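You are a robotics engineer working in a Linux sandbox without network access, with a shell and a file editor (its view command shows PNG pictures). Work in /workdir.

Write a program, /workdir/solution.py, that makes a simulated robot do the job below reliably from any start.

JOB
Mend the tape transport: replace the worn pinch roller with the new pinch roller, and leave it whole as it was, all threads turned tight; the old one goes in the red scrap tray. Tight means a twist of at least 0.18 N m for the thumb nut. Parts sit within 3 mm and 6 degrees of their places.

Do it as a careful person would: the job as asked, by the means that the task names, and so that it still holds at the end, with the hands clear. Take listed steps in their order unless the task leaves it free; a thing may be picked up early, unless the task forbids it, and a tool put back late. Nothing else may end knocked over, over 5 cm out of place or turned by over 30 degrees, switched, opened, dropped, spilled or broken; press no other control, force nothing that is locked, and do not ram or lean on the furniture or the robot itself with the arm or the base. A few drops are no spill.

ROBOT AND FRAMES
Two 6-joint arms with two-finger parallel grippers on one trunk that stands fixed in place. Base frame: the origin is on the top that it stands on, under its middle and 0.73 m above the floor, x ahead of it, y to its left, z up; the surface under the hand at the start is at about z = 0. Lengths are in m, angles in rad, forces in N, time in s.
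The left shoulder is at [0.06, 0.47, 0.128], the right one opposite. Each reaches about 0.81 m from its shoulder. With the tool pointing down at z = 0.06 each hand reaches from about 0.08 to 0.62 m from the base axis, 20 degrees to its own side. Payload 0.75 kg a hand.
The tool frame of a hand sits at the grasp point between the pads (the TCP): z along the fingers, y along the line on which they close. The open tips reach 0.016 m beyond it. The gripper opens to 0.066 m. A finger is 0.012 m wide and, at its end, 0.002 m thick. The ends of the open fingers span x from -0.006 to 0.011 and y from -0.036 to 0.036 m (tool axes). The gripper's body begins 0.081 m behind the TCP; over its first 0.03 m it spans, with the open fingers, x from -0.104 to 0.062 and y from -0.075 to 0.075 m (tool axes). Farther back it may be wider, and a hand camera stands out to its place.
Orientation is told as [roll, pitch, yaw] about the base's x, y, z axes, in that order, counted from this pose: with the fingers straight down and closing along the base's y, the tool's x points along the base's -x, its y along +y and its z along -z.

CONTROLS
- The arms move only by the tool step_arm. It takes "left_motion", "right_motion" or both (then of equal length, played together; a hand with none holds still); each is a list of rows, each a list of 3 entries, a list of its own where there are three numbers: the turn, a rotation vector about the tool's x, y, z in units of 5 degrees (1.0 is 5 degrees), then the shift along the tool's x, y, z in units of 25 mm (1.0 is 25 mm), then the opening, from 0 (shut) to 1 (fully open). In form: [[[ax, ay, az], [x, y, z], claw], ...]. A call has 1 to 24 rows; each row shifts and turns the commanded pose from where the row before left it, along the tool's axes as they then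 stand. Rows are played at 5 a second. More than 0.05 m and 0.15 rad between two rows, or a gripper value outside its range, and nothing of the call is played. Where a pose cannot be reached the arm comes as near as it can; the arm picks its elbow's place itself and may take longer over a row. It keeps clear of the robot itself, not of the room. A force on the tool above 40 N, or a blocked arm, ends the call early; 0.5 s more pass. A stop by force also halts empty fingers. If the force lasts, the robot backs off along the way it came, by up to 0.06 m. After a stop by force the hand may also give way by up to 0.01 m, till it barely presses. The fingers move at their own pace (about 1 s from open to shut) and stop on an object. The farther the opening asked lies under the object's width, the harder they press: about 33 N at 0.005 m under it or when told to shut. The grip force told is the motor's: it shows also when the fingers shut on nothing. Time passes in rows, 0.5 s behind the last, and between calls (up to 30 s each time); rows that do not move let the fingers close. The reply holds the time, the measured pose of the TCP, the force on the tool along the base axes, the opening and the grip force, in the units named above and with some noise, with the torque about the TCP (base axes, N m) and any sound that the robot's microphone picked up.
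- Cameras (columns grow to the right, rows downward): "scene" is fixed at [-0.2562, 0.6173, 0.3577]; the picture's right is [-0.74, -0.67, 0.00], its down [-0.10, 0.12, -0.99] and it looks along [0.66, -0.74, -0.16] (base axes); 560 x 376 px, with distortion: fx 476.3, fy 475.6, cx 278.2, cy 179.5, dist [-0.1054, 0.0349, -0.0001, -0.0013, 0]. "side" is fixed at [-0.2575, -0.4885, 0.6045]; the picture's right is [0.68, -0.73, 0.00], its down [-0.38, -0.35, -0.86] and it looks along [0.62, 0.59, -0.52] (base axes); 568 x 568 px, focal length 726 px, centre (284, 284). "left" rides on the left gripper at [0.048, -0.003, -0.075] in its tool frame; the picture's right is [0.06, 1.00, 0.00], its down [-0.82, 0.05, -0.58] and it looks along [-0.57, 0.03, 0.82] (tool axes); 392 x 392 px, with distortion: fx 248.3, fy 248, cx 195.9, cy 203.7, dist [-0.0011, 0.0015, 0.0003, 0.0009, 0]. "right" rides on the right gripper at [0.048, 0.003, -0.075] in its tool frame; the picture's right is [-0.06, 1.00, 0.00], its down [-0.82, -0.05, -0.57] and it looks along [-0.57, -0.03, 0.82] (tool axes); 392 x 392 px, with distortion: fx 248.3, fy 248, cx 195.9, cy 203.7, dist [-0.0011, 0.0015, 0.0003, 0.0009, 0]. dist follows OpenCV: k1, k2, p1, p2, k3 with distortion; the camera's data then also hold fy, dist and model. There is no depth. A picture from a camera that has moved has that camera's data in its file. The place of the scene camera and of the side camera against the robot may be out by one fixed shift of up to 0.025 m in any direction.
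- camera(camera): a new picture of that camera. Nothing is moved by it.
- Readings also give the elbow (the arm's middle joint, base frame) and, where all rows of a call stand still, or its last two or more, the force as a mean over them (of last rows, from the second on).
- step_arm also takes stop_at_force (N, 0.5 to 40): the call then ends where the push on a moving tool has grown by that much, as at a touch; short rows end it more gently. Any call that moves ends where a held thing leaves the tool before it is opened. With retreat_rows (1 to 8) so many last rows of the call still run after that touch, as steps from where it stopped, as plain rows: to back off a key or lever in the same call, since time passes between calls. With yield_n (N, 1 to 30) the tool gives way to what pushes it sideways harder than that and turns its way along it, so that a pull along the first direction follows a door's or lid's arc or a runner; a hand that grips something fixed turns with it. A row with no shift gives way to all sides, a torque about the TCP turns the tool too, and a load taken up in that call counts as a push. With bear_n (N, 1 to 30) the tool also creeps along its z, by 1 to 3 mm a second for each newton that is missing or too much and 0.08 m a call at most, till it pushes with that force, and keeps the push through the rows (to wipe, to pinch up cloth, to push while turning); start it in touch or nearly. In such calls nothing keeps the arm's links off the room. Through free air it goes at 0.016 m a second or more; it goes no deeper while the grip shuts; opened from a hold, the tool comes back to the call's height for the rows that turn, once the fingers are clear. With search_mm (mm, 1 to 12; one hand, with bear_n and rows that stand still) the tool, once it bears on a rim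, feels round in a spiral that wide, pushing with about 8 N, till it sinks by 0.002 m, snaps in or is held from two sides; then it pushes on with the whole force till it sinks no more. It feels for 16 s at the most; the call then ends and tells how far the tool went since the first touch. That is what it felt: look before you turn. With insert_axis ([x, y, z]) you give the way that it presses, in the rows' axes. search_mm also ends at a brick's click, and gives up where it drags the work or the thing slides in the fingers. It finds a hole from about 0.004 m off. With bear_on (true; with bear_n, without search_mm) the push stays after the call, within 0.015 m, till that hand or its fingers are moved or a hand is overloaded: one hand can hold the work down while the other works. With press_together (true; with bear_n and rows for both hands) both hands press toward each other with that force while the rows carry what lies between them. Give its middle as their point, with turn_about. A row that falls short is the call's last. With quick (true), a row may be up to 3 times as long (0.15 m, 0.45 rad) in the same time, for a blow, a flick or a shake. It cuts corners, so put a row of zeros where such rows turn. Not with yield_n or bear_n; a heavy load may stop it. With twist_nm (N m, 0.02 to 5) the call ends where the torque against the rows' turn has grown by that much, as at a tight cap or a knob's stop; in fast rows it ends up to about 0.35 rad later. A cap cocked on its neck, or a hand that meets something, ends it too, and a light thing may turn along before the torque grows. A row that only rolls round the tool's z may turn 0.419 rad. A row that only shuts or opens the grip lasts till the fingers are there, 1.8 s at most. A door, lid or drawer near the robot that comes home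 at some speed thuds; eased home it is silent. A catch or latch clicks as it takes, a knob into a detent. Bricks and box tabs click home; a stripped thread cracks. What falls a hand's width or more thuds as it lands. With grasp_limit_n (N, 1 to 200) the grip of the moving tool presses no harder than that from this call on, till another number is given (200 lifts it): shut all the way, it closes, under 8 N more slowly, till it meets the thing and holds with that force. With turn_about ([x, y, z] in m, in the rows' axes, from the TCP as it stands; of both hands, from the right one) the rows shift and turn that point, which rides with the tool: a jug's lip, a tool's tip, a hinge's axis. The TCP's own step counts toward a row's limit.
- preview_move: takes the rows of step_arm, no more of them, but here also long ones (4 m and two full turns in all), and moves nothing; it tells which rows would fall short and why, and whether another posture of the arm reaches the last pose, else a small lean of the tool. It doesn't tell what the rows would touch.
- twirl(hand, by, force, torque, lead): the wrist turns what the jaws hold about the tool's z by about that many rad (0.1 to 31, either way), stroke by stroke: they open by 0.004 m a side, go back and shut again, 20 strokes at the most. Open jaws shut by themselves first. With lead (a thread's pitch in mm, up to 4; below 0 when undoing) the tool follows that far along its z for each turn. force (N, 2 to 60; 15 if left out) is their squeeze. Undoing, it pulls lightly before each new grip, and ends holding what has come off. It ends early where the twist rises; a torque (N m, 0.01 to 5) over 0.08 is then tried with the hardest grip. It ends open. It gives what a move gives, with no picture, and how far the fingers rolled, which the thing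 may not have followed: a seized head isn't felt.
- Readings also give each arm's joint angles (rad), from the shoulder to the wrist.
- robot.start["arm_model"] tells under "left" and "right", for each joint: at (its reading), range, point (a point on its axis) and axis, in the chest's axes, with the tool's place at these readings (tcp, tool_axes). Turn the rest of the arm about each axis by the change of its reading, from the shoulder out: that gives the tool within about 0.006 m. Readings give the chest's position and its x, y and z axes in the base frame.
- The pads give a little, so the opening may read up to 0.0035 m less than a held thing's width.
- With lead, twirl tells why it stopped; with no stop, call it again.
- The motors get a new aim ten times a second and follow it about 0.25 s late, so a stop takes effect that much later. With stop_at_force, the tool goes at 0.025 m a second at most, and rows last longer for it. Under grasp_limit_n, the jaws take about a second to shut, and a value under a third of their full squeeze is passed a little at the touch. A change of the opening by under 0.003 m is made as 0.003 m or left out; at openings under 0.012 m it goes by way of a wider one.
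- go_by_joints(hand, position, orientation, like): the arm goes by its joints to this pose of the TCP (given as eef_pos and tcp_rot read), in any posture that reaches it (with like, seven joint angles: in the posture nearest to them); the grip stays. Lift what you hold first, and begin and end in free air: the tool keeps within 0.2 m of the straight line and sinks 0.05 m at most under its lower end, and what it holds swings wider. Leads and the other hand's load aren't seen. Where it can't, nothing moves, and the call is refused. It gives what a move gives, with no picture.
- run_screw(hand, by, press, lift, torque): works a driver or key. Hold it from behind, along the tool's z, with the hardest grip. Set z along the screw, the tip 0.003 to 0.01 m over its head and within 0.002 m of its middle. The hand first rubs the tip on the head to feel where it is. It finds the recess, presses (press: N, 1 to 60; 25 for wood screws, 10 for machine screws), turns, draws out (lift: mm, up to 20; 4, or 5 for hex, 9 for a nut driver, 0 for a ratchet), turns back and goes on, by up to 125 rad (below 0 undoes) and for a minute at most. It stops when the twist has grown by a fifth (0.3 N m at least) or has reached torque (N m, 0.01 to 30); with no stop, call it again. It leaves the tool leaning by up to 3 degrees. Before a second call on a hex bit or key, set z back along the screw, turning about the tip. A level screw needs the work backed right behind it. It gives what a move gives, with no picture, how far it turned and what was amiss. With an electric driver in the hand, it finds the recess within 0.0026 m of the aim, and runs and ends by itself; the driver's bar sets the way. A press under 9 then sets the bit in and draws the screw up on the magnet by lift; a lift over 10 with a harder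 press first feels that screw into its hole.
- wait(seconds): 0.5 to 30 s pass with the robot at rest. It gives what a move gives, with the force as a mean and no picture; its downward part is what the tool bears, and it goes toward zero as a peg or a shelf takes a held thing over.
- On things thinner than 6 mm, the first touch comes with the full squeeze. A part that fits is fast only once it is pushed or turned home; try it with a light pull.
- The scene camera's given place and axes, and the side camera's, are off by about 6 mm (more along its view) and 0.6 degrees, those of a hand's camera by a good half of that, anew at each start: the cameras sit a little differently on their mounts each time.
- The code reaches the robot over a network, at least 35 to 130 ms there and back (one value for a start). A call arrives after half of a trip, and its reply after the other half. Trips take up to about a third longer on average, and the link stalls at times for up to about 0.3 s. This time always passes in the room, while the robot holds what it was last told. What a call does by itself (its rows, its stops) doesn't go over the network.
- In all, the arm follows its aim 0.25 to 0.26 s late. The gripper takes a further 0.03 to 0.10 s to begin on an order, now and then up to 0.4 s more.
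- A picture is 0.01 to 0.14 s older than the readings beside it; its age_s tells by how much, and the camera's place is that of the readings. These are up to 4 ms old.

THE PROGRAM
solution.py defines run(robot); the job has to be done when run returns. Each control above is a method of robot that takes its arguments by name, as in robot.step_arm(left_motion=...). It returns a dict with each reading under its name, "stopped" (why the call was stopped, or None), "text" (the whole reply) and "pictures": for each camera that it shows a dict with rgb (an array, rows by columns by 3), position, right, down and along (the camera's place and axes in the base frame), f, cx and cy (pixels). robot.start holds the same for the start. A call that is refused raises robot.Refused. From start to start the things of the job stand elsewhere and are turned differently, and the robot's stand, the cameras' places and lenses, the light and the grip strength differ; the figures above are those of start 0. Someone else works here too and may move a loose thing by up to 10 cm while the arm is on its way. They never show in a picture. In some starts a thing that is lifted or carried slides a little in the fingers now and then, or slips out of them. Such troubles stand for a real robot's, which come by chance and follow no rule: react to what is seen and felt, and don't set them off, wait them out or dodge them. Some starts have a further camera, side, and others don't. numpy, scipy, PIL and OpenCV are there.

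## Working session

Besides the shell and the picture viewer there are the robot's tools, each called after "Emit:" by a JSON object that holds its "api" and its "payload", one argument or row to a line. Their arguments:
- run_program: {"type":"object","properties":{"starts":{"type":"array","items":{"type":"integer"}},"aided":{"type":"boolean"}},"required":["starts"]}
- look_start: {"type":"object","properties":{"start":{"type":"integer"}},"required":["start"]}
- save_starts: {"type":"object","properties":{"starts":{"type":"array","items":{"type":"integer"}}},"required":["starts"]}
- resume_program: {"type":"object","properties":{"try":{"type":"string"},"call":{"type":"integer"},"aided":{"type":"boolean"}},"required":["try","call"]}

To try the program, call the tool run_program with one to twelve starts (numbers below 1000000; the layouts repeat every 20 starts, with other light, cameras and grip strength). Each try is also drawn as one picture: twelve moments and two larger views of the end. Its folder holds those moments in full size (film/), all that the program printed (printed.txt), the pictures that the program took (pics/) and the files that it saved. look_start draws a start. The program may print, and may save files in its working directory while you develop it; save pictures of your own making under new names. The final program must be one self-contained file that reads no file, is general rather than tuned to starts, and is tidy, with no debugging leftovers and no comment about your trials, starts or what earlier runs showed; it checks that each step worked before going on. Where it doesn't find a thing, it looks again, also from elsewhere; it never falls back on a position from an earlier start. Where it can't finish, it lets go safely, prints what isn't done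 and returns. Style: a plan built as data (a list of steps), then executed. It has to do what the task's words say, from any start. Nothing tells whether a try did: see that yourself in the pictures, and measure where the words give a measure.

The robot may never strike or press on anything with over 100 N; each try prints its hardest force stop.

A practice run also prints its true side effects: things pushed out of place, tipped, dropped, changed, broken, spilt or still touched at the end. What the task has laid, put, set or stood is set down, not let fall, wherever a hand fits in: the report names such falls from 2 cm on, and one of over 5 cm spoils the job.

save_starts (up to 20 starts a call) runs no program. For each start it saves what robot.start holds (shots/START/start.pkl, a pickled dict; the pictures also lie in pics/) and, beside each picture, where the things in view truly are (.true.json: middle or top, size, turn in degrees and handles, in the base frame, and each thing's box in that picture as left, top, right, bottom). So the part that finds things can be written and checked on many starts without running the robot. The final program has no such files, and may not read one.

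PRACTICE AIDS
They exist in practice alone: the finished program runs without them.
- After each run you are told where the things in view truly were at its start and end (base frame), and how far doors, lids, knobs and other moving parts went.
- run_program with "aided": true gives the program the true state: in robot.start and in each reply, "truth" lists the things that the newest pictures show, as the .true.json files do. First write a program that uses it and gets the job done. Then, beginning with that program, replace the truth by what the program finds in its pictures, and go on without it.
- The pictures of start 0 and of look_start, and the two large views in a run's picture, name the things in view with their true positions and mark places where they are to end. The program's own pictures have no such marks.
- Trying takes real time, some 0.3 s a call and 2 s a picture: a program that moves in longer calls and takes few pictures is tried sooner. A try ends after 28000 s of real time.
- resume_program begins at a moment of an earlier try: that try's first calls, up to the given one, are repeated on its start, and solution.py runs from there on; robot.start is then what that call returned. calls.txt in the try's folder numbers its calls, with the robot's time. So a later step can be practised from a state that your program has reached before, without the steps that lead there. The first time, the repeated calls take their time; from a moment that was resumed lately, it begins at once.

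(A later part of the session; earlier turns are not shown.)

```bash
cd /workdir && cat src/a_geometry.py src/b_vision.py
```

```text
"""Replaces the pinch roller of a tape transport, guided by the two hand cameras.

The transport, its parts and the board are models of boxes and discs, fitted to the edges in the
pictures. The same fits correct the arms' readings. The job itself is the list PLAN at the end.
"""

from itertools import islice, product

import cv2
import numpy as np
from scipy.linalg import block_diag
from scipy.ndimage import maximum_filter
from scipy.signal import fftconvolve
from scipy.spatial.transform import Rotation


class Trouble(Exception):
    """A step did not work."""


# ---------------------------------------------------------------- poses

DOWN = np.diag([-1.0, 1.0, -1.0])
TURN = 2 * np.pi
AROUND = np.radians(np.arange(-180, 180, 15))
inv = np.linalg.inv
norm = np.linalg.norm


def turn(vector):
    return cv2.Rodrigues(np.asarray(vector, float))[0]


def turn_vector(matrix):
    return Rotation.from_matrix(matrix).as_rotvec()


def pose(position=(0, 0, 0), axes=np.eye(3)):
    result = np.eye(4)
    result[:3, :3], result[:3, 3] = axes, position
    return result


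def level(x, y, z, yaw=0.0):
    return pose((x, y, z), turn((0, 0, yaw)))


def hand(x, y, z, yaw=0.0):
    """A tool pose with the fingers straight down."""
    return level(x, y, z, yaw) @ pose(axes=DOWN)


def pitched(angle):
    return pose(axes=turn((0, angle, 0)))


def yaw_of(frame):
    return np.arctan2(-frame[0, 1], frame[1, 1])


def tilt_of(frame):
    return np.arccos(min(1.0, abs(frame[2, 2])))


def wrapped(angle):
    return (angle + np.pi) % TURN - np.pi


def nudged(frame, change):
    """The frame shifted by change[:3] and turned about its origin by change[3:]."""
    return pose(frame[:3, 3] + change[:3], turn(change[3:]) @ frame[:3, :3])


def raised(frame, height):
    return pose(frame[:3, 3] + (0, 0, height), frame[:3, :3])


def difference(goal, frame):
    return np.r_[goal[:3, 3] - frame[:3, 3], turn_vector(goal[:3, :3] @ frame[:3, :3].T)]


def carry(frame, points):
    return np.asarray(points) @ frame[:3, :3].T + frame[:3, 3]


def spread(shift, angle, frame=np.eye(4)):
    """Covariance of a pose from the deviations of its shifts and turns along the frame's axes."""
    axes = np.kron(np.eye(2), frame[:3, :3])
    return axes @ np.diag(np.r_[np.broadcast_to(shift, 3), np.broadcast_to(angle, 3)] ** 2) @ axes.T


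# ---------------------------------------------------------------- shapes


class Box:
    def __init__(self, x, y, size_x, size_y, foot, top, step=0.005, drawn=True):
        self.low = np.array([x - size_x / 2, y - size_y / 2, foot])
        self.high = np.array([x + size_x / 2, y + size_y / 2, top])
        self.middle, self.radius = np.array([x, y]), np.hypot(size_x, size_y) / 2
        self.foot, self.top, self.step, self.drawn = foot, top, step, drawn

    def edges(self, eye):
        """Points and directions along the edges that face the eye. A side seen edge-on does not count."""
        margin = np.array([1, 1, 0]) * 0.014 * (eye[2] - self.top) ** 2 / (self.top - self.foot)
        ends, facing = (self.low, self.high), (eye < self.low - margin, eye > self.high + margin)
        found = [np.zeros((0, 6))]
        for along, b, c in ((0, 1, 2), (1, 0, 2), (2, 0, 1)):
            count = max(1 if along == 2 else 5, int((self.high - self.low)[along] / self.step))
            for i, j in ((0, 0), (0, 1), (1, 0), (1, 1)):
                if facing[i][b] or facing[j][c]:
                    line = np.zeros((count, 6))
                    line[:, :3] = self.low + np.outer((np.arange(count) + 0.5) / count, self.high - self.low)
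                    line[:, b], line[:, c], line[:, 3 + along] = ends[i][b], ends[j][c], 1
                    found.append(line)
        return np.vstack(found)

    def hides(self, eye, points):
        ray = points - eye + 1e-9
        a, b = (self.low - eye) / ray, (self.high - eye) / ray
        enter, leave = np.minimum(a, b).max(1), np.maximum(a, b).min(1)
        return (enter < leave) & (enter < 0.997) & (leave > 0)

    def distance(self, points):
        return np.maximum(self.low - points, points - self.high).max(1)


class Rim(Box):
    """The outside of an open box: it is seen, but things can be in it."""

    def distance(self, points):
        return np.ones(len(points))

    def hides(self, eye, points):
        return np.zeros(len(points), bool)


class Disc:
    """An upright cylinder; rings are the radii of further circles on its ends."""

    def __init__(self, x, y, radius, foot, top, rings=(), drawn=True):
        self.middle, self.radius, self.foot, self.top = np.array([x, y]), radius, foot, top
        self.rings, self.drawn = rings, drawn

    def edges(self, eye):
        def circle(radius, z, angles):
            c, s = np.cos(angles), np.sin(angles)
            return np.c_[self.middle[0] + radius * c, self.middle[1] + radius * s, z + 0 * c, -s, c, 0 * c]

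        def around(radius):
            return np.linspace(0, TURN, int(6 + 2200 * radius), endpoint=False)

        near, far = (self.top, self.foot) if eye[2] > self.foot else (self.foot, self.top)
        found = [circle(radius, near, around(radius)) for radius in (self.radius, *self.rings)]
        away = eye[:2] - self.middle
        if norm(away) > 1.2 * self.radius and self.top - self.foot > 0.002:
            toward, half = np.arctan2(away[1], away[0]), np.arccos(self.radius / norm(away))
            angles = around(self.radius) - np.pi
            found.append(circle(self.radius, far, toward + angles[np.abs(angles) < half]))
            for z in np.arange(self.foot + 0.002, self.top - 0.001, 0.003):
                sides = circle(self.radius, z, toward + np.array([-half, half]))
                sides[:, 3:] = 0, 0, 1
                found.append(sides)
        return np.vstack(found)

    def hides(self, eye, points):
        ray, start = points - eye + 1e-9, eye[:2] - self.middle
        a, b = (ray[:, :2] ** 2).sum(1), ray[:, :2] @ start
        root = np.sqrt(np.maximum(b * b - a * (start @ start - (0.98 * self.radius) ** 2), 0))
        z0, z1 = (self.foot - eye[2]) / ray[:, 2], (self.top - eye[2]) / ray[:, 2]
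        enter = np.maximum((-b - root) / a, np.minimum(z0, z1))
        leave = np.minimum((-b + root) / a, np.maximum(z0, z1))
        return (enter < leave) & (enter < 0.997) & (leave > 0)

    def distance(self, points):
        return np.max([norm(points[:, :2] - self.middle, axis=1) - self.radius,
                       self.foot - points[:, 2], points[:, 2] - self.top], 0)


class Body:
    """A rigid thing. It may ride on a carrier: the board, the deck or a hand.

    `tint` is how much redder and bluer than the board its top looks, as logarithms.
    It is `astray` while it has not been seen from close by since it fell or was moved.
    """

    def __init__(self, name, shapes, tint=None):
        self.name, self.shapes, self.tint = name, shapes, tint
        self.radius, self.height = shapes[0].radius, max(shape.top for shape in shapes)
        self.face = next(shape for shape in shapes if shape.drawn)
        self.round = isinstance(self.face, Disc)
        self.centre = np.array([0, 0, (self.face.foot + self.face.top) / 2])
        self.carrier, self.local = None, np.eye(4)
        self.untouched, self.astray = True, False

    @property
    def frame(self):
        return self.local if self.carrier is None else self.carrier.frame @ self.local

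    def put(self, frame, carrier=None):
        self.carrier, self.local = carrier, frame if carrier is None else inv(carrier.frame) @ frame

    def edges(self, eye, frame):
        eye = carry(inv(frame), eye)
        found = np.vstack([shape.edges(eye) for shape in self.shapes if shape.drawn])
        return np.c_[carry(frame, found[:, :3]), found[:, 3:] @ frame[:3, :3].T]

    def hides(self, eye, points, frame):
        back = inv(frame)
        eye, points = carry(back, eye), carry(back, points)
        return np.any([shape.hides(eye, points) for shape in self.shapes], 0)

    def top_points(self, scales):
        """Points on the top face, along its outline shrunk by each scale."""
        rim = self.face.edges(np.array([0, 0, 1.0]))[:, :3]
        rim = rim[norm(rim[:, :2], axis=1) > 0.9 * self.radius] if self.round else rim
        return np.vstack([rim * (scale, scale, 1) for scale in scales])

    def distance(self, points):
        points = carry(inv(self.frame), points)
        return np.min([shape.distance(points) for shape in self.shapes], 0)


# ---------------------------------------------------------------- pictures

TIP = 0.0164
STILL = spread(1e-6, 1e-6)


class Fingers(Body):
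    """The edges near both fingertips, each with the dark finger on its left."""

    def __init__(self, opening):
        super().__init__("fingers", [Disc(0, 0, 0, 0, 0)])
        lines = []
        for side in (-1, 1):
            y = side * opening / 2
            for start, way, steps, sense in (
                    ((0.0086, y, TIP), (-1, 0, 0), np.linspace(0.002, 0.0075, 8), 1),
                    ((-0.00086, y, TIP), (-0.2255, side * 0.03, -1), np.linspace(0.002, 0.016, 10), 1),
                    ((0.0086, y + side * 0.0033, TIP), (0.253, side * 0.251, -1), np.linspace(0.002, 0.012, 10), -1)):
                lines.append(np.c_[start + np.outer(steps, way), np.tile(way, (len(steps), 1)) * -side * sense])
        self.lines = np.vstack(lines)

    def edges(self, eye, frame):
        return self.lines


class Fit:
    """Poses fitted to a picture: the camera's first, then one for each group of bodies."""

    def __init__(self, frames, covariance, surprise, pixels, hits, owners):
        self.frames, self.covariance = frames, covariance
        self.pixels, self.hits, self.owners = pixels, hits, owners
        self.support = hits.sum() / max(len(hits), 1)
        self.merit = 2 * hits.sum() - len(hits) - surprise


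class View:
    """One picture of a hand camera, whose pose in the base frame is `camera`."""

    def __init__(self, picture):
        self.rgb = picture["rgb"]
        self.image = cv2.GaussianBlur(self.rgb.astype(np.float32), (0, 0), 0.7)
        self.focal = np.array([picture["f"], picture.get("fy", picture["f"])])
        self.centre = np.array([picture["cx"], picture["cy"]])
        self.dist = np.array(picture.get("dist", np.zeros(5)), float)
        axes = np.array([picture["right"], picture["down"], picture["along"]]).T
        self.camera = pose(picture["position"], turn(turn_vector(axes)))
        self.free = np.ones(self.rgb.shape[:2], bool)

    def project(self, points, camera=None):
        seen = carry(inv(self.camera if camera is None else camera), points)
        x, y = (seen[..., i] / np.maximum(seen[..., 2], 1e-3) for i in (0, 1))
        k1, k2, p1, p2, k3 = self.dist
        r2 = np.minimum(x * x + y * y, 4)
        gain = 1 + r2 * (k1 + r2 * (k2 + r2 * k3))
        pixels = np.stack([x * gain + 2 * p1 * x * y + p2 * (r2 + 2 * x * x),
                           y * gain + 2 * p2 * x * y + p1 * (r2 + 2 * y * y)], -1)
        return np.clip(self.centre + self.focal * pixels, -3000, 3000)

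    def shows(self, pixels):
        height, width = self.free.shape
        u, v = pixels[..., 0], pixels[..., 1]
        inside = (u > 2) & (v > 2) & (u < width - 3) & (v < height - 3)
        return inside & self.free[np.where(inside, v, 0).astype(int), np.where(inside, u, 0).astype(int)]

    def sample(self, pixels):
        pixels = np.asarray(pixels, np.float32)
        return cv2.remap(self.image, pixels[..., 0], pixels[..., 1], cv2.INTER_LINEAR,
                         borderMode=cv2.BORDER_REPLICATE)

    def hide_fingers(self, mount, opening):
        covered = np.zeros(self.free.shape, np.uint8)
        finger = [(0.0095, 0, TIP), (-0.001, 0, TIP), (0.009, 0.002, TIP), (-0.001, 0.002, TIP),
                  (-0.021, 0.001, -0.06), (-0.021, 0.022, -0.06), (0.023, 0.002, -0.04), (0.023, 0.017, -0.04)]
        knuckle = [(x, y, z) for x, z in ((0.02, -0.034), (0.033, -0.044), (0.03, -0.052), (0.0, -0.06))
                   for y in (0.002, 0.03)] + [(-0.015, 0.05, -0.068)]
        for side in (-1, 1):
            for corners in (finger, knuckle):
                outline = self.project((np.array(corners) + (0, opening / 2, 0)) * (1, side, 1), mount)
                cv2.fillConvexPoly(covered, cv2.convexHull(outline.astype(np.int32)), 1)
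        self.free = cv2.dilate(covered, np.ones((7, 7))) == 0

    def crossings(self, pixels, normals, reach, dark_to_light=False):
        """Offsets and strengths of the colour steps along each normal."""
        offsets = np.arange(-reach - 1.5, reach + 1.6, 0.5)
        along = normals[:, ::-1] * (-1, 1)
        line = pixels[:, None] + offsets[:, None] * normals[:, None]
        profile = sum(self.sample(line + t * along[:, None]) for t in (-1.5, 0, 1.5)) / 3
        change = profile[:, 4:] - profile[:, :-4]
        grey = change.mean(2)
        if dark_to_light:
            size = np.maximum(grey, 0)
        else:
            size = np.sqrt(grey ** 2 + 1.5 * ((change - grey[..., None]) ** 2).sum(2))
        before, here, after = size[:, :-2], size[:, 1:-1], size[:, 2:]
        strength = here / (2 * np.sqrt(profile[:, 3:-3].mean(2) + 6))
        strength *= (here >= before) & (here > after) & (strength > 0.3)
        fine = np.clip(0.25 * (before - after) / np.minimum(before - 2 * here + after, -1e-6), -0.5, 0.5)
        return offsets[3:-3] + fine, np.minimum(strength, 1.5)

    def outline(self, groups, others, frames):
        """The edges that the picture should show, and the number of the group that each belongs to."""
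        eye = frames[0][:3, 3]
        placed = [(owner, body, frames[owner] @ inv(group[0].frame) @ body.frame)
                  for owner, group in enumerate(groups, 1) for body in group]
        edges = [body.edges(eye, frame) for _, body, frame in placed]
        owners = np.repeat([owner for owner, _, _ in placed], [len(found) for found in edges])
        edges = np.vstack(edges)
        seen = self.shows(self.project(edges[:, :3], frames[0]))
        for _, body, frame in placed + [(0, body, body.frame) for body in others]:
            seen[seen] = ~body.hides(eye, edges[seen, :3], frame)
        return edges[seen], owners[seen]

    def align(self, groups, others, covariance, reaches, start=0.0, **options):
        """Shifts the camera and each group of bodies until their edges lie on the picture's."""
        def shifted():
            return [nudged(frame, change) for frame, change in zip(guess, drift.reshape(-1, 6))]

        guess = [self.camera] + [group[0].frame for group in groups]
        prior, drift = inv(covariance), np.zeros(len(covariance)) + start
        for reach in reaches:
            frames = shifted()
            edges, owners = self.outline(groups, others, frames)
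            if len(edges) < 8:
                return Fit(guess, covariance, 0, np.zeros((0, 2)), np.zeros(0, bool), np.zeros(0, int))
            points = edges[:, :3]
            pixels = self.project(points, frames[0])
            along = self.project(points + 1e-5 * edges[:, 3:], frames[0]) - pixels
            normals = along[:, ::-1] * (1, -1) / (norm(along, axis=1, keepdims=True) + 1e-12)
            offsets, strength = self.crossings(pixels, normals, reach, **options)
            pull = np.stack([((self.project(points + 1e-5 * e, frames[0]) - pixels) * normals).sum(1) / 1e-5
                             for e in np.eye(3)], 1)
            signs = [-1] + [(owners == i)[:, None] for i in range(1, len(frames))]
            slope = np.hstack([sign * np.c_[pull, np.cross(points - frame[:3, 3], pull)]
                               for sign, frame in zip(signs, frames)])
            change = np.zeros(len(drift))
            for scale in np.geomspace(0.6 * reach, max(0.7, reach / 6), 6):
                weights = strength * np.exp(-0.5 * ((offsets - (slope @ change)[:, None]) / scale) ** 2)
                total = weights.sum(1)
                aim = (weights * offsets).sum(1) / (total + 1e-9)
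                trust = total / (total + 0.15) / max(scale, 1.2) ** 2
                information = slope.T @ (trust[:, None] * slope) + prior
                change = np.linalg.solve(information, slope.T @ (trust * aim) - prior @ drift)
            drift = drift + change
        return Fit(shifted(), inv(information), drift @ prior @ drift,
                   pixels + normals * (slope @ change)[:, None], total > 0.2, owners)

    def search(self, groups, others, covariance, tries, reaches=(12, 7, 4, 3), **options):
        """The best of several fits that begin at poses scattered about the guess."""
        scatter = np.random.default_rng(0).multivariate_normal(np.zeros(len(covariance)), covariance, tries)
        fits = [self.align(groups, others, covariance, (4, 3), **options)]
        fits += [self.align(groups, others, covariance, reaches, start * (i > 0), **options)
                 for i, start in enumerate(scatter)]
        return max(fits, key=lambda fit: fit.merit)

    def locate(self, body, others, doubt, tries=1, reaches=(7, 4, 3)):
        """Fits one body while the camera stays."""
        return self.search([[body]], others, block_diag(STILL, doubt), tries, reaches)

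    def edge_map(self, pixels, blur):
        """The edges on a grid of pixels, as complex numbers at twice their normals' angles."""
        image = self.sample(pixels)
        change = np.gradient(image, axis=0) + 1j * np.gradient(image, axis=1)
        grey = change.mean(2)
        field = grey ** 2 + 1.5 * ((change - grey[..., None]) ** 2).sum(2)
        strength = np.clip(np.sqrt(np.abs(field) / (image.mean(2) + 6)) - 0.15, 0, 0.6)
        field *= strength * self.shows(pixels) / (np.abs(field) + 1e-9)
        return cv2.GaussianBlur(field.real, (0, 0), blur) + 1j * cv2.GaussianBlur(field.imag, (0, 0), blur)

    def sweep(self, faces, centre, span, yaws, cell, blur):
        """Places (x, y, yaw) near the centre where the top faces, as (shape, height), match; best first."""
        axis = np.arange(-span, span, cell)
        grid = np.stack(np.meshgrid(centre[0] + axis, centre[1] + axis, indexing="ij"), -1)
        scores = np.zeros((len(yaws), len(axis), len(axis)))
        for shape, height in faces:
            field = self.edge_map(self.project(np.dstack([grid, np.full(grid.shape[:2], height)])), blur)
            rim = shape.edges(np.r_[shape.middle, 1.0])
            half = int(norm(rim[:, :2], axis=1).max() / cell) + 2
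            for score, yaw in zip(scores, yaws):
                spots, ways = (np.exp(1j * yaw) * (rim[:, i] + 1j * rim[:, i + 1]) for i in (0, 3))
                stencil = np.zeros((2 * half + 1, 2 * half + 1), complex)
                cells = [half - np.round(part / cell).astype(int) for part in (spots.real, spots.imag)]
                np.add.at(stencil, tuple(cells), -np.conj(ways) ** 2)
                score += fftconvolve(field, stencil, "same").real
        peaks = np.argwhere((scores == maximum_filter(scores, (3, 9, 9))) & (scores > 0.25 * scores.max()))
        peaks = peaks[np.argsort(-scores[tuple(peaks.T)])]
        return [(*grid[i, j], yaws[k]) for k, i, j in peaks[:40]]

    def scan(self, body, frames, span):
        """Shifts each pose on the level, within the span, to where the body's outline matches. Best first."""
        eye, size = self.camera[:3, 3], self.free.shape[::-1]
        field = self.edge_map(np.dstack(np.indices(size)), 1.2)
        axis = np.arange(-span, span, 0.002)
        shifts = np.stack(np.meshgrid(axis, axis, 0.0), -1).reshape(-1, 3)
        found = []
        for frame in frames:
            edges = body.edges(eye, frame)
            edges = edges[~body.hides(eye, edges[:, :3], frame)]
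            points = edges[:, :3]
            ways = (self.project(points + 1e-5 * edges[:, 3:]) - self.project(points)) @ (1, 1j)
            u, v = np.clip(self.project(points + shifts[:, None]).round(), 0, np.subtract(size, 1)).astype(int).T
            scores = (-np.exp(-2j * np.angle(ways)) @ field[u, v]).real / np.sqrt(len(points))
            found.append((scores.max(), nudged(frame, np.r_[shifts[scores.argmax()], 0, 0, 0])))
        return [frame for score, frame in sorted(found, key=lambda pair: -pair[0]) if score > 0]

    def colour(self, points, others):
        """Median colour of those points that can be seen, or None."""
        pixels = self.project(points)
        seen = self.shows(pixels)
        for body in others:
            seen &= ~body.hides(self.camera[:3, 3], points, body.frame)
        return np.median(self.sample(pixels[seen][None])[0], 0) if seen.sum() > 5 else None
```

```bash
cd /workdir && cat src/c_arm.py
```

```text
# ---------------------------------------------------------------- arms

JOINTS = [0, 1, 3, 4, 5, 6]
FULL_OPENING = 0.066
DEAD_BAND = np.array([0.003, 0.0155, 0.0077, 0.003, 0.005, 0.003])
SHOULDER = np.eye(6)[1]
STIFFNESS = np.array([43, 265, 227, 10.4, 37, 10.4])
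WRIST_LIMIT, HAND_LENGTH, FULL_STRETCH = 3.0, 0.2, 0.596
WANDER = spread(0.0007, 0.003)


class Arm:
    """One arm with soft joints, steered in the base frame.

    Its `errors` are learnt from its pictures: offsets of the joints, of the tool and of the arm's
    foot, and a remainder that holds only near the present pose.
    """

    def __init__(self, robot, side, sounds):
        self.robot, self.side, self.sounds = robot, side, sounds
        start = robot.start
        model = start["arm_model"][side]
        chest = pose(start["chest position"], np.array(start["chest axes"], float).T)
        self.zero = np.array(model["at"])[JOINTS]
        self.limits = np.array(model["range"])[JOINTS]
        self.axes = np.array(model["axis"])[JOINTS] @ chest[:3, :3].T
        self.axes /= norm(self.axes, axis=1, keepdims=True)
        self.pivots = carry(chest, np.array(model["point"])[JOINTS])
        self.home = chest @ pose(model["tcp"], turn(turn_vector(np.array(model["tool_axes"]).T)))
        self.roll_sense = np.sign(self.axes[5] @ self.home[:3, 2])
        self.note(start)
        self.told_mount = self.mount = inv(self.told) @ View(start["pictures"][side]).camera
        self.errors, self.strain = np.zeros(24), -self.slack(self.joints)[0]
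        self.acquainted, self.board_colour = False, None
        self.claw = min(1.0, self.opening / FULL_OPENING)

    # kinematics

    def forward(self, joints):
        """The tool's pose and its Jacobian, as the robot reckons them."""
        frame, axes, pivots = np.eye(4), [], []
        for axis, pivot, angle in zip(self.axes, self.pivots, joints - self.zero):
            axes.append(frame[:3, :3] @ axis)
            pivots.append(carry(frame, pivot))
            rotation = turn(axis * angle)
            frame = frame @ pose(pivot - rotation @ pivot, rotation)
        frame = frame @ self.home
        return frame, np.c_[np.cross(axes, frame[:3, 3] - pivots), axes].T

    def true_pose(self, joints, errors=None):
        """The same with the errors allowed for."""
        errors = self.errors if errors is None else errors
        frame, jacobian = self.forward(joints + errors[:6])
        foot, tool = nudged(np.eye(4), errors[12:18]), nudged(np.eye(4), errors[6:12])
        return nudged(foot @ frame @ tool, errors[18:]), jacobian

    @staticmethod
    def solve(model, goal, joints):
        """Joints at which model(joints) is the goal, and whether they were found."""
        for _ in range(40):
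            frame, jacobian = model(joints)
            miss = difference(goal, frame)
            if np.abs(miss).max() < 1e-5:
                return joints, True
            step = np.linalg.solve(jacobian.T @ jacobian + 1e-5 * np.eye(6), jacobian.T @ miss)
            joints = joints + step * min(1, 0.3 / np.abs(step).max())
        return joints, False

    def slack(self, joints):
        """How far the joints' aims have to lead them against gravity, and how much farther to move them."""
        out = norm(self.forward(joints)[0][:2, 3] - self.pivots[1, :2]) - 0.33
        return -0.06 * out * SHOULDER, DEAD_BAND + 0.028 * out * SHOULDER

    @property
    def frame(self):
        return self.true_pose(self.joints)[0]

    @property
    def wrist(self):
        return -self.roll_sense * self.joints[5]

    # readings

    def note(self, reply):
        text = reply.get("text", "")
        self.hindrance = reply.get("stopped") or ("out of reach" if "out of reach" in text else "")
        self.sounds += [line for line in text.splitlines() if "heard" in line]
        axes = Rotation.from_euler("xyz", reply[self.side + "_tcp_rot"]).as_matrix() @ DOWN
        self.told = pose(reply[self.side + "_eef_pos"], axes)
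        self.joints = self.solve(self.forward, self.told, np.array(reply[self.side + "_joint angles"])[JOINTS])[0]
        self.opening, self.torque = reply[self.side + "_gripper_width"], reply[self.side + "_torque"][2]

    def first_doubt(self):
        """Covariance of the errors before any picture."""
        joints = 0.03 ** 2 * np.eye(6)
        shift = self.forward(self.joints)[1][:3]
        gain = joints @ shift.T @ inv(shift @ joints @ shift.T + 0.007 ** 2 * np.eye(3))
        return block_diag(joints - gain @ shift @ joints, spread(0.0004, 0.006), spread(0.0015, 0.003), WANDER)

    def picture(self):
        view = View(self.robot.camera(camera=self.side)["pictures"][self.side])
        joints = self.solve(self.forward, view.camera @ inv(self.told_mount), self.joints)[0]
        self.joints, self.strain = joints, self.strain + self.joints - joints
        if self.mount is self.told_mount and self.opening > FULL_OPENING - 0.002:
            self.find_fingers(view)
        view.camera = self.frame @ self.mount
        view.hide_fingers(self.mount, self.opening)
        return view

    def find_fingers(self, view):
        """Measures where the camera truly sits against the fingertips."""
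        view.camera = self.told_mount
        fit = view.search([[Fingers(self.opening)]], [], block_diag(spread(0.003, 1e-5), STILL), 6, dark_to_light=True)
        if fit.support > 0.8:
            self.mount = fit.frames[0]

    def camera_slope(self):
        """How the camera's pose changes with each of the errors."""
        camera = self.frame @ self.mount
        return np.stack([difference(self.true_pose(self.joints, self.errors + 1e-5 * e)[0] @ self.mount, camera)
                         for e in np.eye(24)], 1) / 1e-5

    # motion

    def send(self, rows, **options):
        """Plays the rows. Returns whether nothing hindered them."""
        for first in range(0, len(rows), 24):
            try:
                self.note(self.robot.step_arm(**{self.side + "_motion": rows[first:first + 24]}, **options))
            except self.robot.Refused as refusal:
                raise Trouble(f"a move was refused: {refusal}") from refusal
            if self.hindrance:
                self.strain = -self.slack(self.joints)[0]
                return False
        return True

    def play(self, track, touching=False, force=0.0, boldness=1.0, **options):
        """Leads the joints through the track, pushing each through its dead band first.

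        The track holds joint angles, and plain numbers where the opening is to change. With a force the
        hand also bears up (or down, below zero) on its way. Returns whether it was played to its end.
        """
        began = last = self.joints
        sag, band = self.slack(last)
        asked, rows = self.forward(last + sag + self.strain)[0], []
        strain, moving = np.clip(self.strain, -band, band), np.zeros(6)
        bend = self.true_pose(self.joints)[1][2] * force / STIFFNESS * (0, 1, 1, 0, 0, 0)
        for entry in [last] * bool(norm(strain - self.strain) > 0.003 and not force) + list(track):
            if np.isscalar(entry):
                self.claw = float(np.clip(entry / FULL_OPENING, 0, 1))
                rows.append([[0, 0, 0], [0, 0, 0], self.claw])
                continue
            way = entry - last
            if way[5] and not way[:5].any():
                shift, angle = np.zeros(3), np.array([0, 0, way[5] * self.roll_sense])
                goal, parts = asked @ pose(axes=turn(angle)), abs(way[5]) / 0.415
            else:
                (sag, band), push = self.slack(entry), np.clip(np.abs(way) / 0.001, 0, 1)
                strain = strain + boldness * push * (np.sign(way) * band - strain)
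                moving = np.where(push > 0.5, np.sign(way), moving)
                goal = self.forward(entry + sag + strain + bend)[0]
                step = inv(asked) @ goal
                shift, angle = step[:3, 3], turn_vector(step[:3, :3])
                parts = max(norm(shift) / 0.049, norm(angle) / 0.148, np.abs(way[1:3]).max() / 0.075)
            parts = max(1, int(np.ceil(parts)))
            rows += [[(np.degrees(angle / parts) / 5).tolist(),
                      (turn(-angle * i / parts) @ shift / parts / 0.025).tolist(), self.claw] for i in range(parts)]
            asked, last = goal, entry
        if not self.send(rows, **options):
            return False
        sag, band = self.slack(self.joints)
        self.strain = self.solve(self.forward, asked, last)[0] - self.joints - sag
        if not touching:
            slid = (np.abs(self.joints - began) > 0.002) & (moving != 0)
            self.strain = np.where(slid, moving * band, np.clip(self.strain, -band, band))
        return True

    def reach(self, goal, near=None):
        """Joints that put the tool at the goal."""
        joints, reached = self.solve(self.true_pose, goal, self.joints if near is None else near)
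        if not reached:
            raise Trouble(f"the {self.side} arm cannot reach {goal[:3, 3].round(3)}")
        return joints

    def can_take(self, goal):
        """Whether the joints have room for this pose."""
        if abs(self.wrist_for(goal)) > WRIST_LIMIT - 0.2:
            return False
        if tilt_of(goal) < 0.2:
            return True
        joints, reached = self.solve(self.true_pose, goal, self.rolled(self.wrist_for(goal)))
        room = np.minimum(joints - self.limits[:, 0], self.limits[:, 1] - joints)
        return reached and joints[4] > 0.35 and room.min() > 0.2

    def stretch(self, frame):
        """Distance from the shoulder to the wrist when the fingers work on something at this place."""
        return norm(frame[:3, 3] + (0, 0, HAND_LENGTH + 0.035) - self.pivots[1])

    def drawn_in(self, goal):
        """The goal, moved level toward the shoulder as far as it lies out of reach."""
        offset = goal[:3, 3] - HAND_LENGTH * goal[:3, 2] - self.pivots[1]
        share = np.sqrt(max(FULL_STRETCH ** 2 - offset[2] ** 2, 0.01)) / norm(offset[:2])
        return nudged(goal, np.r_[offset[:2] * min(0, share - 1), np.zeros(4)])

    def wrist_for(self, goal):
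        """The wrist's angle at the goal, counted anticlockwise from above."""
        bearing, bearing_now = (np.arctan2(*(frame[:2, 3] - self.pivots[0, :2])[::-1]) for frame in (goal, self.frame))
        return wrapped(self.wrist + yaw_of(goal) - yaw_of(self.frame) - bearing + bearing_now)

    def track(self, legs):
        """Joints, row by row, along straight legs given as (tool pose, speed)."""
        frame, joints, track = self.frame, self.joints, []
        for goal, speed in legs:
            goal = self.drawn_in(goal)
            shift, swing = goal[:3, 3] - frame[:3, 3], wrapped(yaw_of(goal) - yaw_of(frame))
            wrist = self.reach(hand(*goal[:3, 3], yaw_of(frame)), joints)[5] - self.roll_sense * swing
            swing += self.roll_sense * (wrist - wrapped(wrist))
            lean = turn_vector(turn((0, 0, -swing)) @ goal[:3, :3] @ frame[:3, :3].T)
            count = max(1, int(np.ceil(max(norm(shift) / (0.2 * speed), (abs(swing) + norm(lean)) / 0.135))))
            steps = np.ones(count) if count < 3 else np.r_[0.5, np.ones(count - 1), 0.4, 0.1]
            for part in np.cumsum(steps) / steps.sum():
                axes = turn((0, 0, part * swing)) @ turn(part * lean) @ frame[:3, :3]
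                joints = self.reach(pose(frame[:3, 3] + part * shift, axes), joints)
                joints[5] = np.clip(joints[5], -WRIST_LIMIT, WRIST_LIMIT)
                track.append(joints)
            frame = goal
        return track

    def move(self, *legs, opening=None, **options):
        if opening is not None:
            self.claw = float(np.clip(opening / FULL_OPENING, 0, 1))
        track = self.track(legs)
        return self.play(track + track[-1:], **options)

    def settle(self, goal, within, height_within=0.0015, point=(0, 0, 0), lever=0.03):
        """Trims a point of the tool onto its goal, mostly with the joints that stick least.

        The lever is how far from that point a turn about the upright matters.
        """
        weights = np.array([1, 1, within / height_within, 0.04, 0.04, 1.5 * lever])
        for attempt in range(5):
            frame, jacobian = self.true_pose(self.joints)
            miss = difference(goal @ pose(point), frame @ pose(point))
            if (norm(miss[:2]) < within and abs(miss[2]) < height_within and norm(miss[3:5]) < 0.025
                    and abs(miss[5]) * lever < within):
                return
            jacobian[:3] += np.cross(jacobian[3:].T, frame[:3, :3] @ point).T
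            options = []
            for used in ([0, 4, 5], [0, 1, 4, 5], [0, 1, 2, 3, 4, 5]):
                step = np.zeros(6)
                step[used] = np.linalg.lstsq(weights[:, None] * jacobian[:, used], weights * miss, rcond=None)[0]
                options.append((norm(weights * (miss - jacobian @ step)) + 0.6 * within * len(used), step))
            step = min(options, key=lambda option: option[0])[1]
            if not self.play([self.joints + 0.9 * step], boldness=0.9 ** attempt):
                return

    def rolled(self, angle, joints=None):
        """The joints with the wrist alone set to this angle."""
        return np.r_[(self.joints if joints is None else joints)[:5], -self.roll_sense * angle]

    def twist(self, angle):
        """Turns the wrist's aim clockwise by a small angle, on top of what it bears already."""
        before = self.joints[5]
        if self.send([[[0, 0, np.degrees(angle) / 5], [0, 0, 0], self.claw], [[0, 0, 0], [0, 0, 0], self.claw]]):
            self.strain[5] += self.roll_sense * angle - (self.joints[5] - before)
```

```bash
cd /workdir && cat src/d_world.py
```

```text
# ---------------------------------------------------------------- the things

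BOARD_TOP, DECK_TOP, STUD_TOP, POST_STEP, POST_TOP, TRAY_FLOOR = 0.009, 0.045, 0.122, 0.065, 0.071, 0.004
STUDS = {"left": (0.0, 0.082), "right": (0.0, -0.082)}
POST = (-0.014, -0.028)
ROLLER_HEIGHT = 0.0163
WIDE = (20, 12, 7, 4, 3)


class Part(Body):
    """A part that slides onto upright pins of the deck.

    `seat` is its place there, `entries` the heights at which it meets the pins and their steps,
    `width` what the grip reads on it, and `tips` how high above its underside the fingertips take it.
    """

    def __init__(self, name, shapes, tint, seat, entries, width, tips=0.003):
        super().__init__(name, shapes, tint)
        self.seat, self.entries, self.width, self.tips = level(*seat), entries, width, tips
        self.holes = np.array([(0, 0, 0)] if self.round else [(*stud, 0) for stud in STUDS.values()])
        self.turns_out = 0.0

    def lying(self, quarters, yaw=0.0):
        """Its pose on a floor at the origin, tipped over by so many quarter turns."""
        height = (self.centre[2], self.radius, self.height - self.centre[2])[abs(quarters)]
        return level(0, 0, height, yaw) @ pitched(quarters * np.pi / 2) @ pose(-self.centre)

    def attitudes(self):
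        """The poses in which it may be found on a floor. A plain ring is the same either way up."""
        if self.untouched or not self.astray:
            return [self.lying(0)]
        if len(self.shapes) == 1:
            return [self.lying(0)] + [self.lying(1, yaw) for yaw in AROUND[AROUND < 0]]
        return [self.lying(0), self.lying(2)] + [self.lying(1, yaw) for yaw in AROUND]


def make_deck():
    shapes = [Box(0, 0, 0.1493, 0.239, 0.011, 0.0447, 0.006),
              Box(0.015, 0.030, 0.016, 0.058, DECK_TOP, 0.060, drawn=False),
              Disc(0.009, POST[1], 0.003, DECK_TOP, 0.072, drawn=False),
              Disc(*POST, 0.004, DECK_TOP, POST_STEP, drawn=False),
              Disc(*POST, 0.0025, POST_STEP, POST_TOP, drawn=False)]
    for side in (-1, 1):
        shapes += [Disc(0.0527, side * 0.085, 0.0181, DECK_TOP, 0.0505),
                   Disc(0.0527, side * 0.085, 0.004, 0.0505, 0.063, drawn=False),
                   Disc(0.065, side * 0.110, 0.0032, DECK_TOP, 0.046),
                   Disc(-0.065, side * 0.110, 0.0032, DECK_TOP, 0.046)]
    for stud in STUDS.values():
        shapes += [Disc(*stud, 0.0107, DECK_TOP, 0.052),
                   Disc(*stud, 0.007, 0.052, 0.076, drawn=False),
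                   Disc(*stud, 0.011, 0.076, 0.081),
                   Disc(*stud, 0.003, 0.081, STUD_TOP)]
    return Body("tape transport", shapes)


def make_tray():
    walls = [Box(side * 0.039, 0, 0.003, 0.081, 0, 0.021, drawn=False) for side in (-1, 1)]
    walls += [Box(0, side * 0.039, 0.081, 0.003, 0, 0.021, drawn=False) for side in (-1, 1)]
    floor = Box(0, 0, 0.08, 0.08, 0, TRAY_FLOOR, drawn=False)
    return Body("scrap tray", [floor, Rim(0, 0, 0.082, 0.082, 0.001, 0.0215, 0.004)] + walls, (0.68, 0.24))


def make_parts():
    def holes(top):
        return [Disc(*stud, 0.0038, top - 0.001, top) for stud in STUDS.values()]

    cover = [Box(0, 0, 0.0557, 0.2075, 0, 0.0124)] + holes(0.0124)
    shield = [Box(0, 0, 0.0514, 0.2, 0, 0.0043), Box(0, 0, 0.0074, 0.0695, 0.0043, 0.0147, 0.01)] + holes(0.0043)
    cap = [Disc(0, 0, 0.012, 0, 0.0093), Disc(0, 0, 0.0105, 0.0093, 0.011)]
    roller = [Disc(0, 0, 0.017, 0, ROLLER_HEIGHT, (0.0087,))]
    nut = [Disc(0, 0, 0.01365, 0.0044, 0.0144, (0.0031,)), Disc(0, 0, 0.007, 0, 0.0044)]
    spacer = [Disc(0, 0, 0.0091, 0, 0.0142, (0.0036,))]
    parts = [Part("cover", cover, (-0.1, 0.21), (0, 0, 0.099), [STUD_TOP], 0.055),
             Part("shield", shield, (0.33, -0.27), (0, 0, 0.081), [STUD_TOP], 0.0074, 0.0065),
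             Part("cap", cap, (-0.05, 0.08), (*POST, POST_STEP), [POST_TOP], 0.023, 0.0025),
             Part("worn roller", roller, (0.09, -0.04), (*POST, 0.048), [POST_TOP, POST_STEP], 0.0328),
             Part("new roller", roller, (-0.08, 0.24), (*POST, 0.048), [POST_TOP, POST_STEP], 0.0325)]
    for side, stud in STUDS.items():
        parts += [Part(f"{side} nut", nut, (0.27, -0.65), (*stud, 0.111), [STUD_TOP], 0.0269),
                  Part(f"{side} spacer", spacer, (-0.79, 0.95), (*stud, 0.085), [STUD_TOP], 0.0168)]
    return {part.name: part for part in parts}


class World:
    """What is believed about the arms and the things, kept up to date from the pictures.

    `doubt` is the covariance of the left arm's errors, the right arm's, and the poses of board and deck.
    """

    BLOCKS = {"left": slice(0, 24), "right": slice(24, 48)}
    REMAINDERS = {"left": slice(18, 24), "right": slice(42, 48)}
    FIXED, DECK = slice(48, 60), slice(54, 60)

    def __init__(self, arms):
        self.arms, self.last_seen = arms, {}
        self.board = Body("board", [Box(0, 0, 0.32, 0.66, 0, BOARD_TOP, 0.012)])
        self.deck, self.tray, self.parts = make_deck(), make_tray(), make_parts()
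        for part in self.parts.values():
            if part.name != "new roller":
                part.carrier, part.local = self.deck, part.seat
        feet = [Disc(*arm.pivots[0, :2], 0.11, 0, 0.2) for arm in arms.values()]
        self.fixtures = [Body("table and robot", [Box(0, 0, 3, 3, -0.1, 0), Disc(0, 0, 0.07, 0, 0.5), *feet]),
                         Body("leaflet", [Box(0.28, 0, 0.21, 0.44, 0, 0.27)])]
        self.fixtures[1].carrier = self.board
        self.doubt = block_diag(*[arm.first_doubt() for arm in arms.values()], np.zeros((12, 12)))

    def bodies(self, but=None):
        things = [thing for thing in (self.tray, *self.parts.values()) if thing.carrier is not None]
        return [self.board, self.deck] + [thing for thing in things if not thing.astray and thing is not but]

    def held_by(self, arm):
        return next((part for part in self.parts.values() if part.carrier is arm), None)

    def loosen(self, block, doubt):
        self.doubt[block, block] += doubt

    def shake_deck(self, shift):
        """Allows for the deck having slid about this far on the board."""
        self.loosen(self.DECK, spread((shift, shift, 0), (0, 0, 8 * shift)))

    # the camera against board and deck

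    def forget_remainder(self, arm):
        """The arm's local error fades as it moves away from where it last looked."""
        gone = norm(difference(arm.frame, self.last_seen.get(arm.side, arm.frame)) * np.repeat([1, 0.1], 3))
        keep, fade = 0.9 * np.exp(-gone / 0.1), np.ones(60)
        fade[self.REMAINDERS[arm.side]] = keep
        arm.errors[18:] *= keep
        self.doubt *= np.outer(fade, fade)
        self.loosen(self.REMAINDERS[arm.side], (1 - keep ** 2) * WANDER)
        self.last_seen[arm.side] = arm.frame

    def slope(self, arm):
        slope = np.zeros((18, 60))
        slope[:6, self.BLOCKS[arm.side]], slope[6:, self.FIXED] = arm.camera_slope(), np.eye(12)
        return slope

    def fit_scene(self, view, arm, tries, reaches=WIDE[1:]):
        """Fits camera, board and deck together."""
        whole = [self.deck] + [part for part in self.parts.values() if part.carrier is self.deck and part.untouched]
        others = [body for body in self.bodies()[1:] if body not in whole]
        slope = self.slope(arm)
        return view.search([[self.board], whole], others, slope @ self.doubt @ slope.T, tries, reaches)

    @staticmethod
    def misses_deck(fit):
        on_deck = fit.hits[fit.owners == 2]
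        return len(on_deck) >= 30 and on_deck.mean() <= 0.6

    def convincing(self, fit):
        return fit.hits.sum() >= 20 and fit.support > 0.6 and not self.misses_deck(fit)

    def learn(self, view, arm, fit):
        slope = self.slope(arm)
        before = slope @ self.doubt @ slope.T
        gain = self.doubt @ slope.T @ inv(before)
        self.doubt = self.doubt - gain @ (before - fit.covariance) @ gain.T
        self.doubt = (self.doubt + self.doubt.T) / 2
        for _ in range(3):
            now = arm.frame @ arm.mount, self.board.frame, self.deck.frame
            change = gain @ np.concatenate([difference(*pair) for pair in zip(fit.frames, now)])
            for side, block in self.BLOCKS.items():
                self.arms[side].errors += change[block]
            for body, shift in zip((self.board, self.deck), change[self.FIXED].reshape(2, 6)):
                body.put(nudged(body.frame, shift))
        view.camera = arm.frame @ arm.mount

    def look(self, arm):
        """Takes a picture and learns from it. The view is `puzzling` if the deck is not where it should be."""
        self.forget_remainder(arm)
        self.shake_deck(0.0002)
        view = arm.picture()
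        fit = self.fit_scene(view, arm, 1 if arm.acquainted else 20)
        if not self.convincing(fit) and len(fit.hits) >= 30:
            doubt = self.doubt.copy()
            self.shake_deck(0.006)
            self.loosen(self.REMAINDERS[arm.side], 9 * WANDER)
            wider = self.fit_scene(view, arm, 20, WIDE)
            if self.convincing(wider):
                fit = wider
            else:
                self.doubt = doubt
        view.puzzling = self.misses_deck(fit)
        if self.convincing(fit):
            self.learn(view, arm, fit)
            arm.acquainted = True
        points = carry(self.board.frame, self.board.top_points((0.3, 0.5, 0.7, 0.9)))
        colour = view.colour(points, self.bodies()[1:])
        arm.board_colour = view.board_colour = arm.board_colour if colour is None else colour
        return view

    def find_deck(self, view, arm, with_board):
        """Searches a whole picture for the deck, alone or in the middle of its board. Returns whether it is there."""
        movers, faces = [self.deck], [(self.deck.face, DECK_TOP)]
        if with_board:
            cover = self.parts["cover"]
            movers.append(self.board)
            faces += [(self.board.face, BOARD_TOP), (cover.face, cover.seat[2, 3] + cover.height)]
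            together = np.kron(np.ones((2, 2)), spread((0.015, 0.015, 0.001), (0.002, 0.002, 0.06)))
            apart = block_diag(STILL, spread((0.001, 0.001, 1e-4), (0.001, 0.001, 0.005)))
            self.doubt[self.FIXED, self.FIXED] = together + apart
        else:
            self.shake_deck(0.006)
        known, fits = self.deck.frame, []
        for x, y, yaw in view.sweep(faces, (0.35, 0), 0.5, np.radians(np.arange(-60, 61, 5)), 0.004, 1.5)[:6]:
            for body in movers:
                body.put(level(x, y, known[2, 3], yaw))
            fits.append((self.fit_scene(view, arm, 4, WIDE), self.deck.frame))
        fit, frame = max(fits, key=lambda pair: pair[0].merit, default=(None, None))
        found = fit is not None and fit.support > 0.7 and fit.hits[fit.owners == 2].sum() >= 100
        for body in movers:
            body.put(frame if found else known)
        if found:
            self.learn(view, arm, fit)
        return found

    # single things

    def floors(self, thing):
        """The bodies that the thing could lie on, with the heights of their tops over the table."""
        flat = [body for body in self.bodies(thing) if not body.round and body.carrier not in self.arms.values()]
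        return [(body, (inv(self.board.frame) @ body.frame)[2, 3] + body.shapes[0].top) for body in flat]

    def floor_under(self, thing, point):
        """Height over the table of what the thing would lie on at this point."""
        def is_over(body):
            return np.all(np.abs(carry(inv(body.frame), point)[:2]) < body.shapes[0].high[:2])

        return max([top for body, top in self.floors(thing) if is_over(body)], default=0.0)

    def is_on_pins(self, thing, frame):
        if thing is self.tray:
            return False
        local = inv(self.deck.frame @ thing.seat) @ frame
        return local[2, 2] > 0.95 and np.abs(carry(local, thing.holes) - thing.holes)[:, :2].max() < 0.003

    def seat_doubt(self, part):
        turns = (0.01, 0.01, 0.001) if part.round else (0.04, 0.01, 0.006)
        return spread((0.0006, 0.0006, 0.005), turns, self.deck.frame)

    def guesses(self, view, thing, centre, span, floor, perch):
        """Poses at which the picture's edges suggest the thing, this far above a floor of that height."""
        height = self.board.frame[2, 3] + floor + perch
        if not thing.round:
            yaws = yaw_of(thing.frame) + np.radians(np.arange(-90, 90, 5))
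            places = view.sweep([(thing.face, height + thing.face.top)], centre, span, yaws, 0.003, 1.0)
            return [level(x, y, height, yaw) for x, y, yaw in places]
        steps = np.arange(0.02 - span, span, 0.04)
        corners = np.array([(x, y, 0) for x in (-0.02, 0.02) for y in (-0.02, 0.02)])
        tiles = [np.array([centre[0] + x, centre[1] + y, height]) for x in steps for y in steps]
        tiles = [tile for tile in tiles if view.shows(view.project(tile + corners)).any()
                 and any(abs(self.floor_under(thing, point) - floor) < 0.002 for point in tile + corners)]
        return view.scan(thing, [pose(tile) @ attitude for tile in tiles for attitude in thing.attitudes()], 0.021)

    def ways_to_lie(self, thing, frame, floor):
        """The poses, each with its doubt, in which a thing seen like this can rest at that level."""
        centre, ways = carry(frame, thing.centre), []
        swing = 0.001 if thing.round and tilt_of(frame) < 0.1 else 0.08
        if abs(self.floor_under(thing, centre) - floor) < 0.002:
            ways.append((frame, spread((0.004, 0.004, 0.0006), (0.004, 0.004, swing))))
        place = carry(inv(self.board.frame), centre)[:2]
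        beyond = np.abs(place) - self.board.face.high[:2]
        if thing.round and tilt_of(frame) < 0.1 and floor == BOARD_TOP and -0.008 < beyond.max() < thing.radius:
            outward = self.board.frame[:3, :2] @ (np.sign(place) * (beyond == beyond.max()))
            hinge, lean = np.cross((0, 0, 1), outward), np.arcsin(min(0.8, BOARD_TOP / (1.3 * thing.radius)))
            leaning = nudged(frame @ pose(thing.centre), np.r_[0, 0, -0.002, hinge * lean]) @ pose(-thing.centre)
            ways.append((leaning, spread((0.004, 0.004, 0.0015), 0.1 * np.abs(hinge) + (0.03, 0.03, 0.001))))
        return ways

    def could_be(self, view, thing, frame):
        """Whether there is room for the thing at this pose, and the colour there is the thing's."""
        others = self.bodies(thing)
        inside = carry(frame, thing.top_points((0, 0.3, 0.6)) * (1, 1, 0) + thing.centre)
        if any(body.distance(inside).min() < -0.001 for body in others[2 * self.is_on_pins(thing, frame):]):
            return False
        colour = view.colour(carry(frame, thing.top_points((0.7, 0.85))), others)
        if colour is None or view.board_colour is None:
            return colour is not None
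        ratio = np.log((colour + 3) / (view.board_colour + 3))
        return norm(ratio[[0, 2]] - ratio[1] - thing.tint) < 0.55

    def accept(self, view, thing, fits, support):
        """Takes over the best of the fits that show the thing. Returns whether there is one."""
        for fit in sorted(fits, key=lambda fit: -fit.merit):
            frame = fit.frames[1]
            if fit.support > support and fit.hits.sum() >= 38 * support and self.could_be(view, thing, frame):
                thing.put(frame, self.deck if self.is_on_pins(thing, frame) else self.board)
                return True
        return False

    def refit(self, view, thing):
        """Looks for a loose thing just where it is thought to lie."""
        tilt = tilt_of(inv(self.board.frame) @ thing.frame)
        lean = 0.03 if 0.1 < tilt < 1.45 else 0.003
        doubt = spread((0.004, 0.004, 0.0005), (lean, lean, 0.001 if thing.round and tilt < 1 else 0.05))
        return any(self.accept(view, thing, [view.locate(thing, self.bodies(thing), doubt, tries)], support)
                   for tries, support in ((2, 0.72), (12, 0.52)))

    def find(self, view, thing, centre, span):
        """Searches the picture for a loose thing, within the span of a point of the base frame."""
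        floors, perches, ways = {0.0, BOARD_TOP}, [0.0] + [ROLLER_HEIGHT] * (thing.name == "cap"), []
        fallen = thing.astray and not thing.untouched
        if not thing.untouched:
            floors |= {round(top, 3) for _, top in self.floors(thing)}
            ways.append((self.deck.frame @ thing.seat, self.seat_doubt(thing)))
        for floor, perch in product(floors, perches):
            guesses = self.guesses(view, thing, centre, span, floor, perch)[:150]
            found = (way for guess in guesses for way in self.ways_to_lie(thing, guess, floor))
            found = list(islice((way for way in found if self.could_be(view, thing, way[0])), 12 if fallen else 6))
            ways += found + [(frame, doubt + spread(0.003 if thing.round else 0.012, 0.15))
                             for frame, doubt in found[:2 * fallen]]
        known, fits = thing.local, []
        for frame, doubt in ways:
            thing.put(frame, thing.carrier)
            fits.append(view.locate(thing, self.bodies(thing), doubt, 3))
        thing.local = known
        return self.accept(view, thing, fits, 0.72)

    def refit_held(self, view, arm, part):
        """Measures how the part sits in the fingers. Returns whether it was seen there."""
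        for slide, swing, tries, support in ((0.0015, 0.01 if part.round else 0.03, 2, 0.8), (0.005, 0.2, 40, 0.7)):
            doubt = spread((slide, 0.0003, slide), (0.004, swing, 0.001 if part.round else 0.006), arm.frame)
            fit = view.locate(part, self.bodies(part), doubt, tries)
            if fit.support > support and fit.hits.sum() >= 14:
                part.put(fit.frames[1], arm)
                return True
        return False

    def gap_to_seat(self, view, part):
        """How far above its seat a part on the pins is seen, or None where it is not seen."""
        part.carrier, part.local = self.deck, part.seat
        fit = view.locate(part, self.bodies(part), self.seat_doubt(part), 12)
        if fit.support < 0.7 or fit.hits.sum() < 14:
            return None
        return carry(inv(part.frame) @ fit.frames[1], part.holes)[:, 2].max()
```

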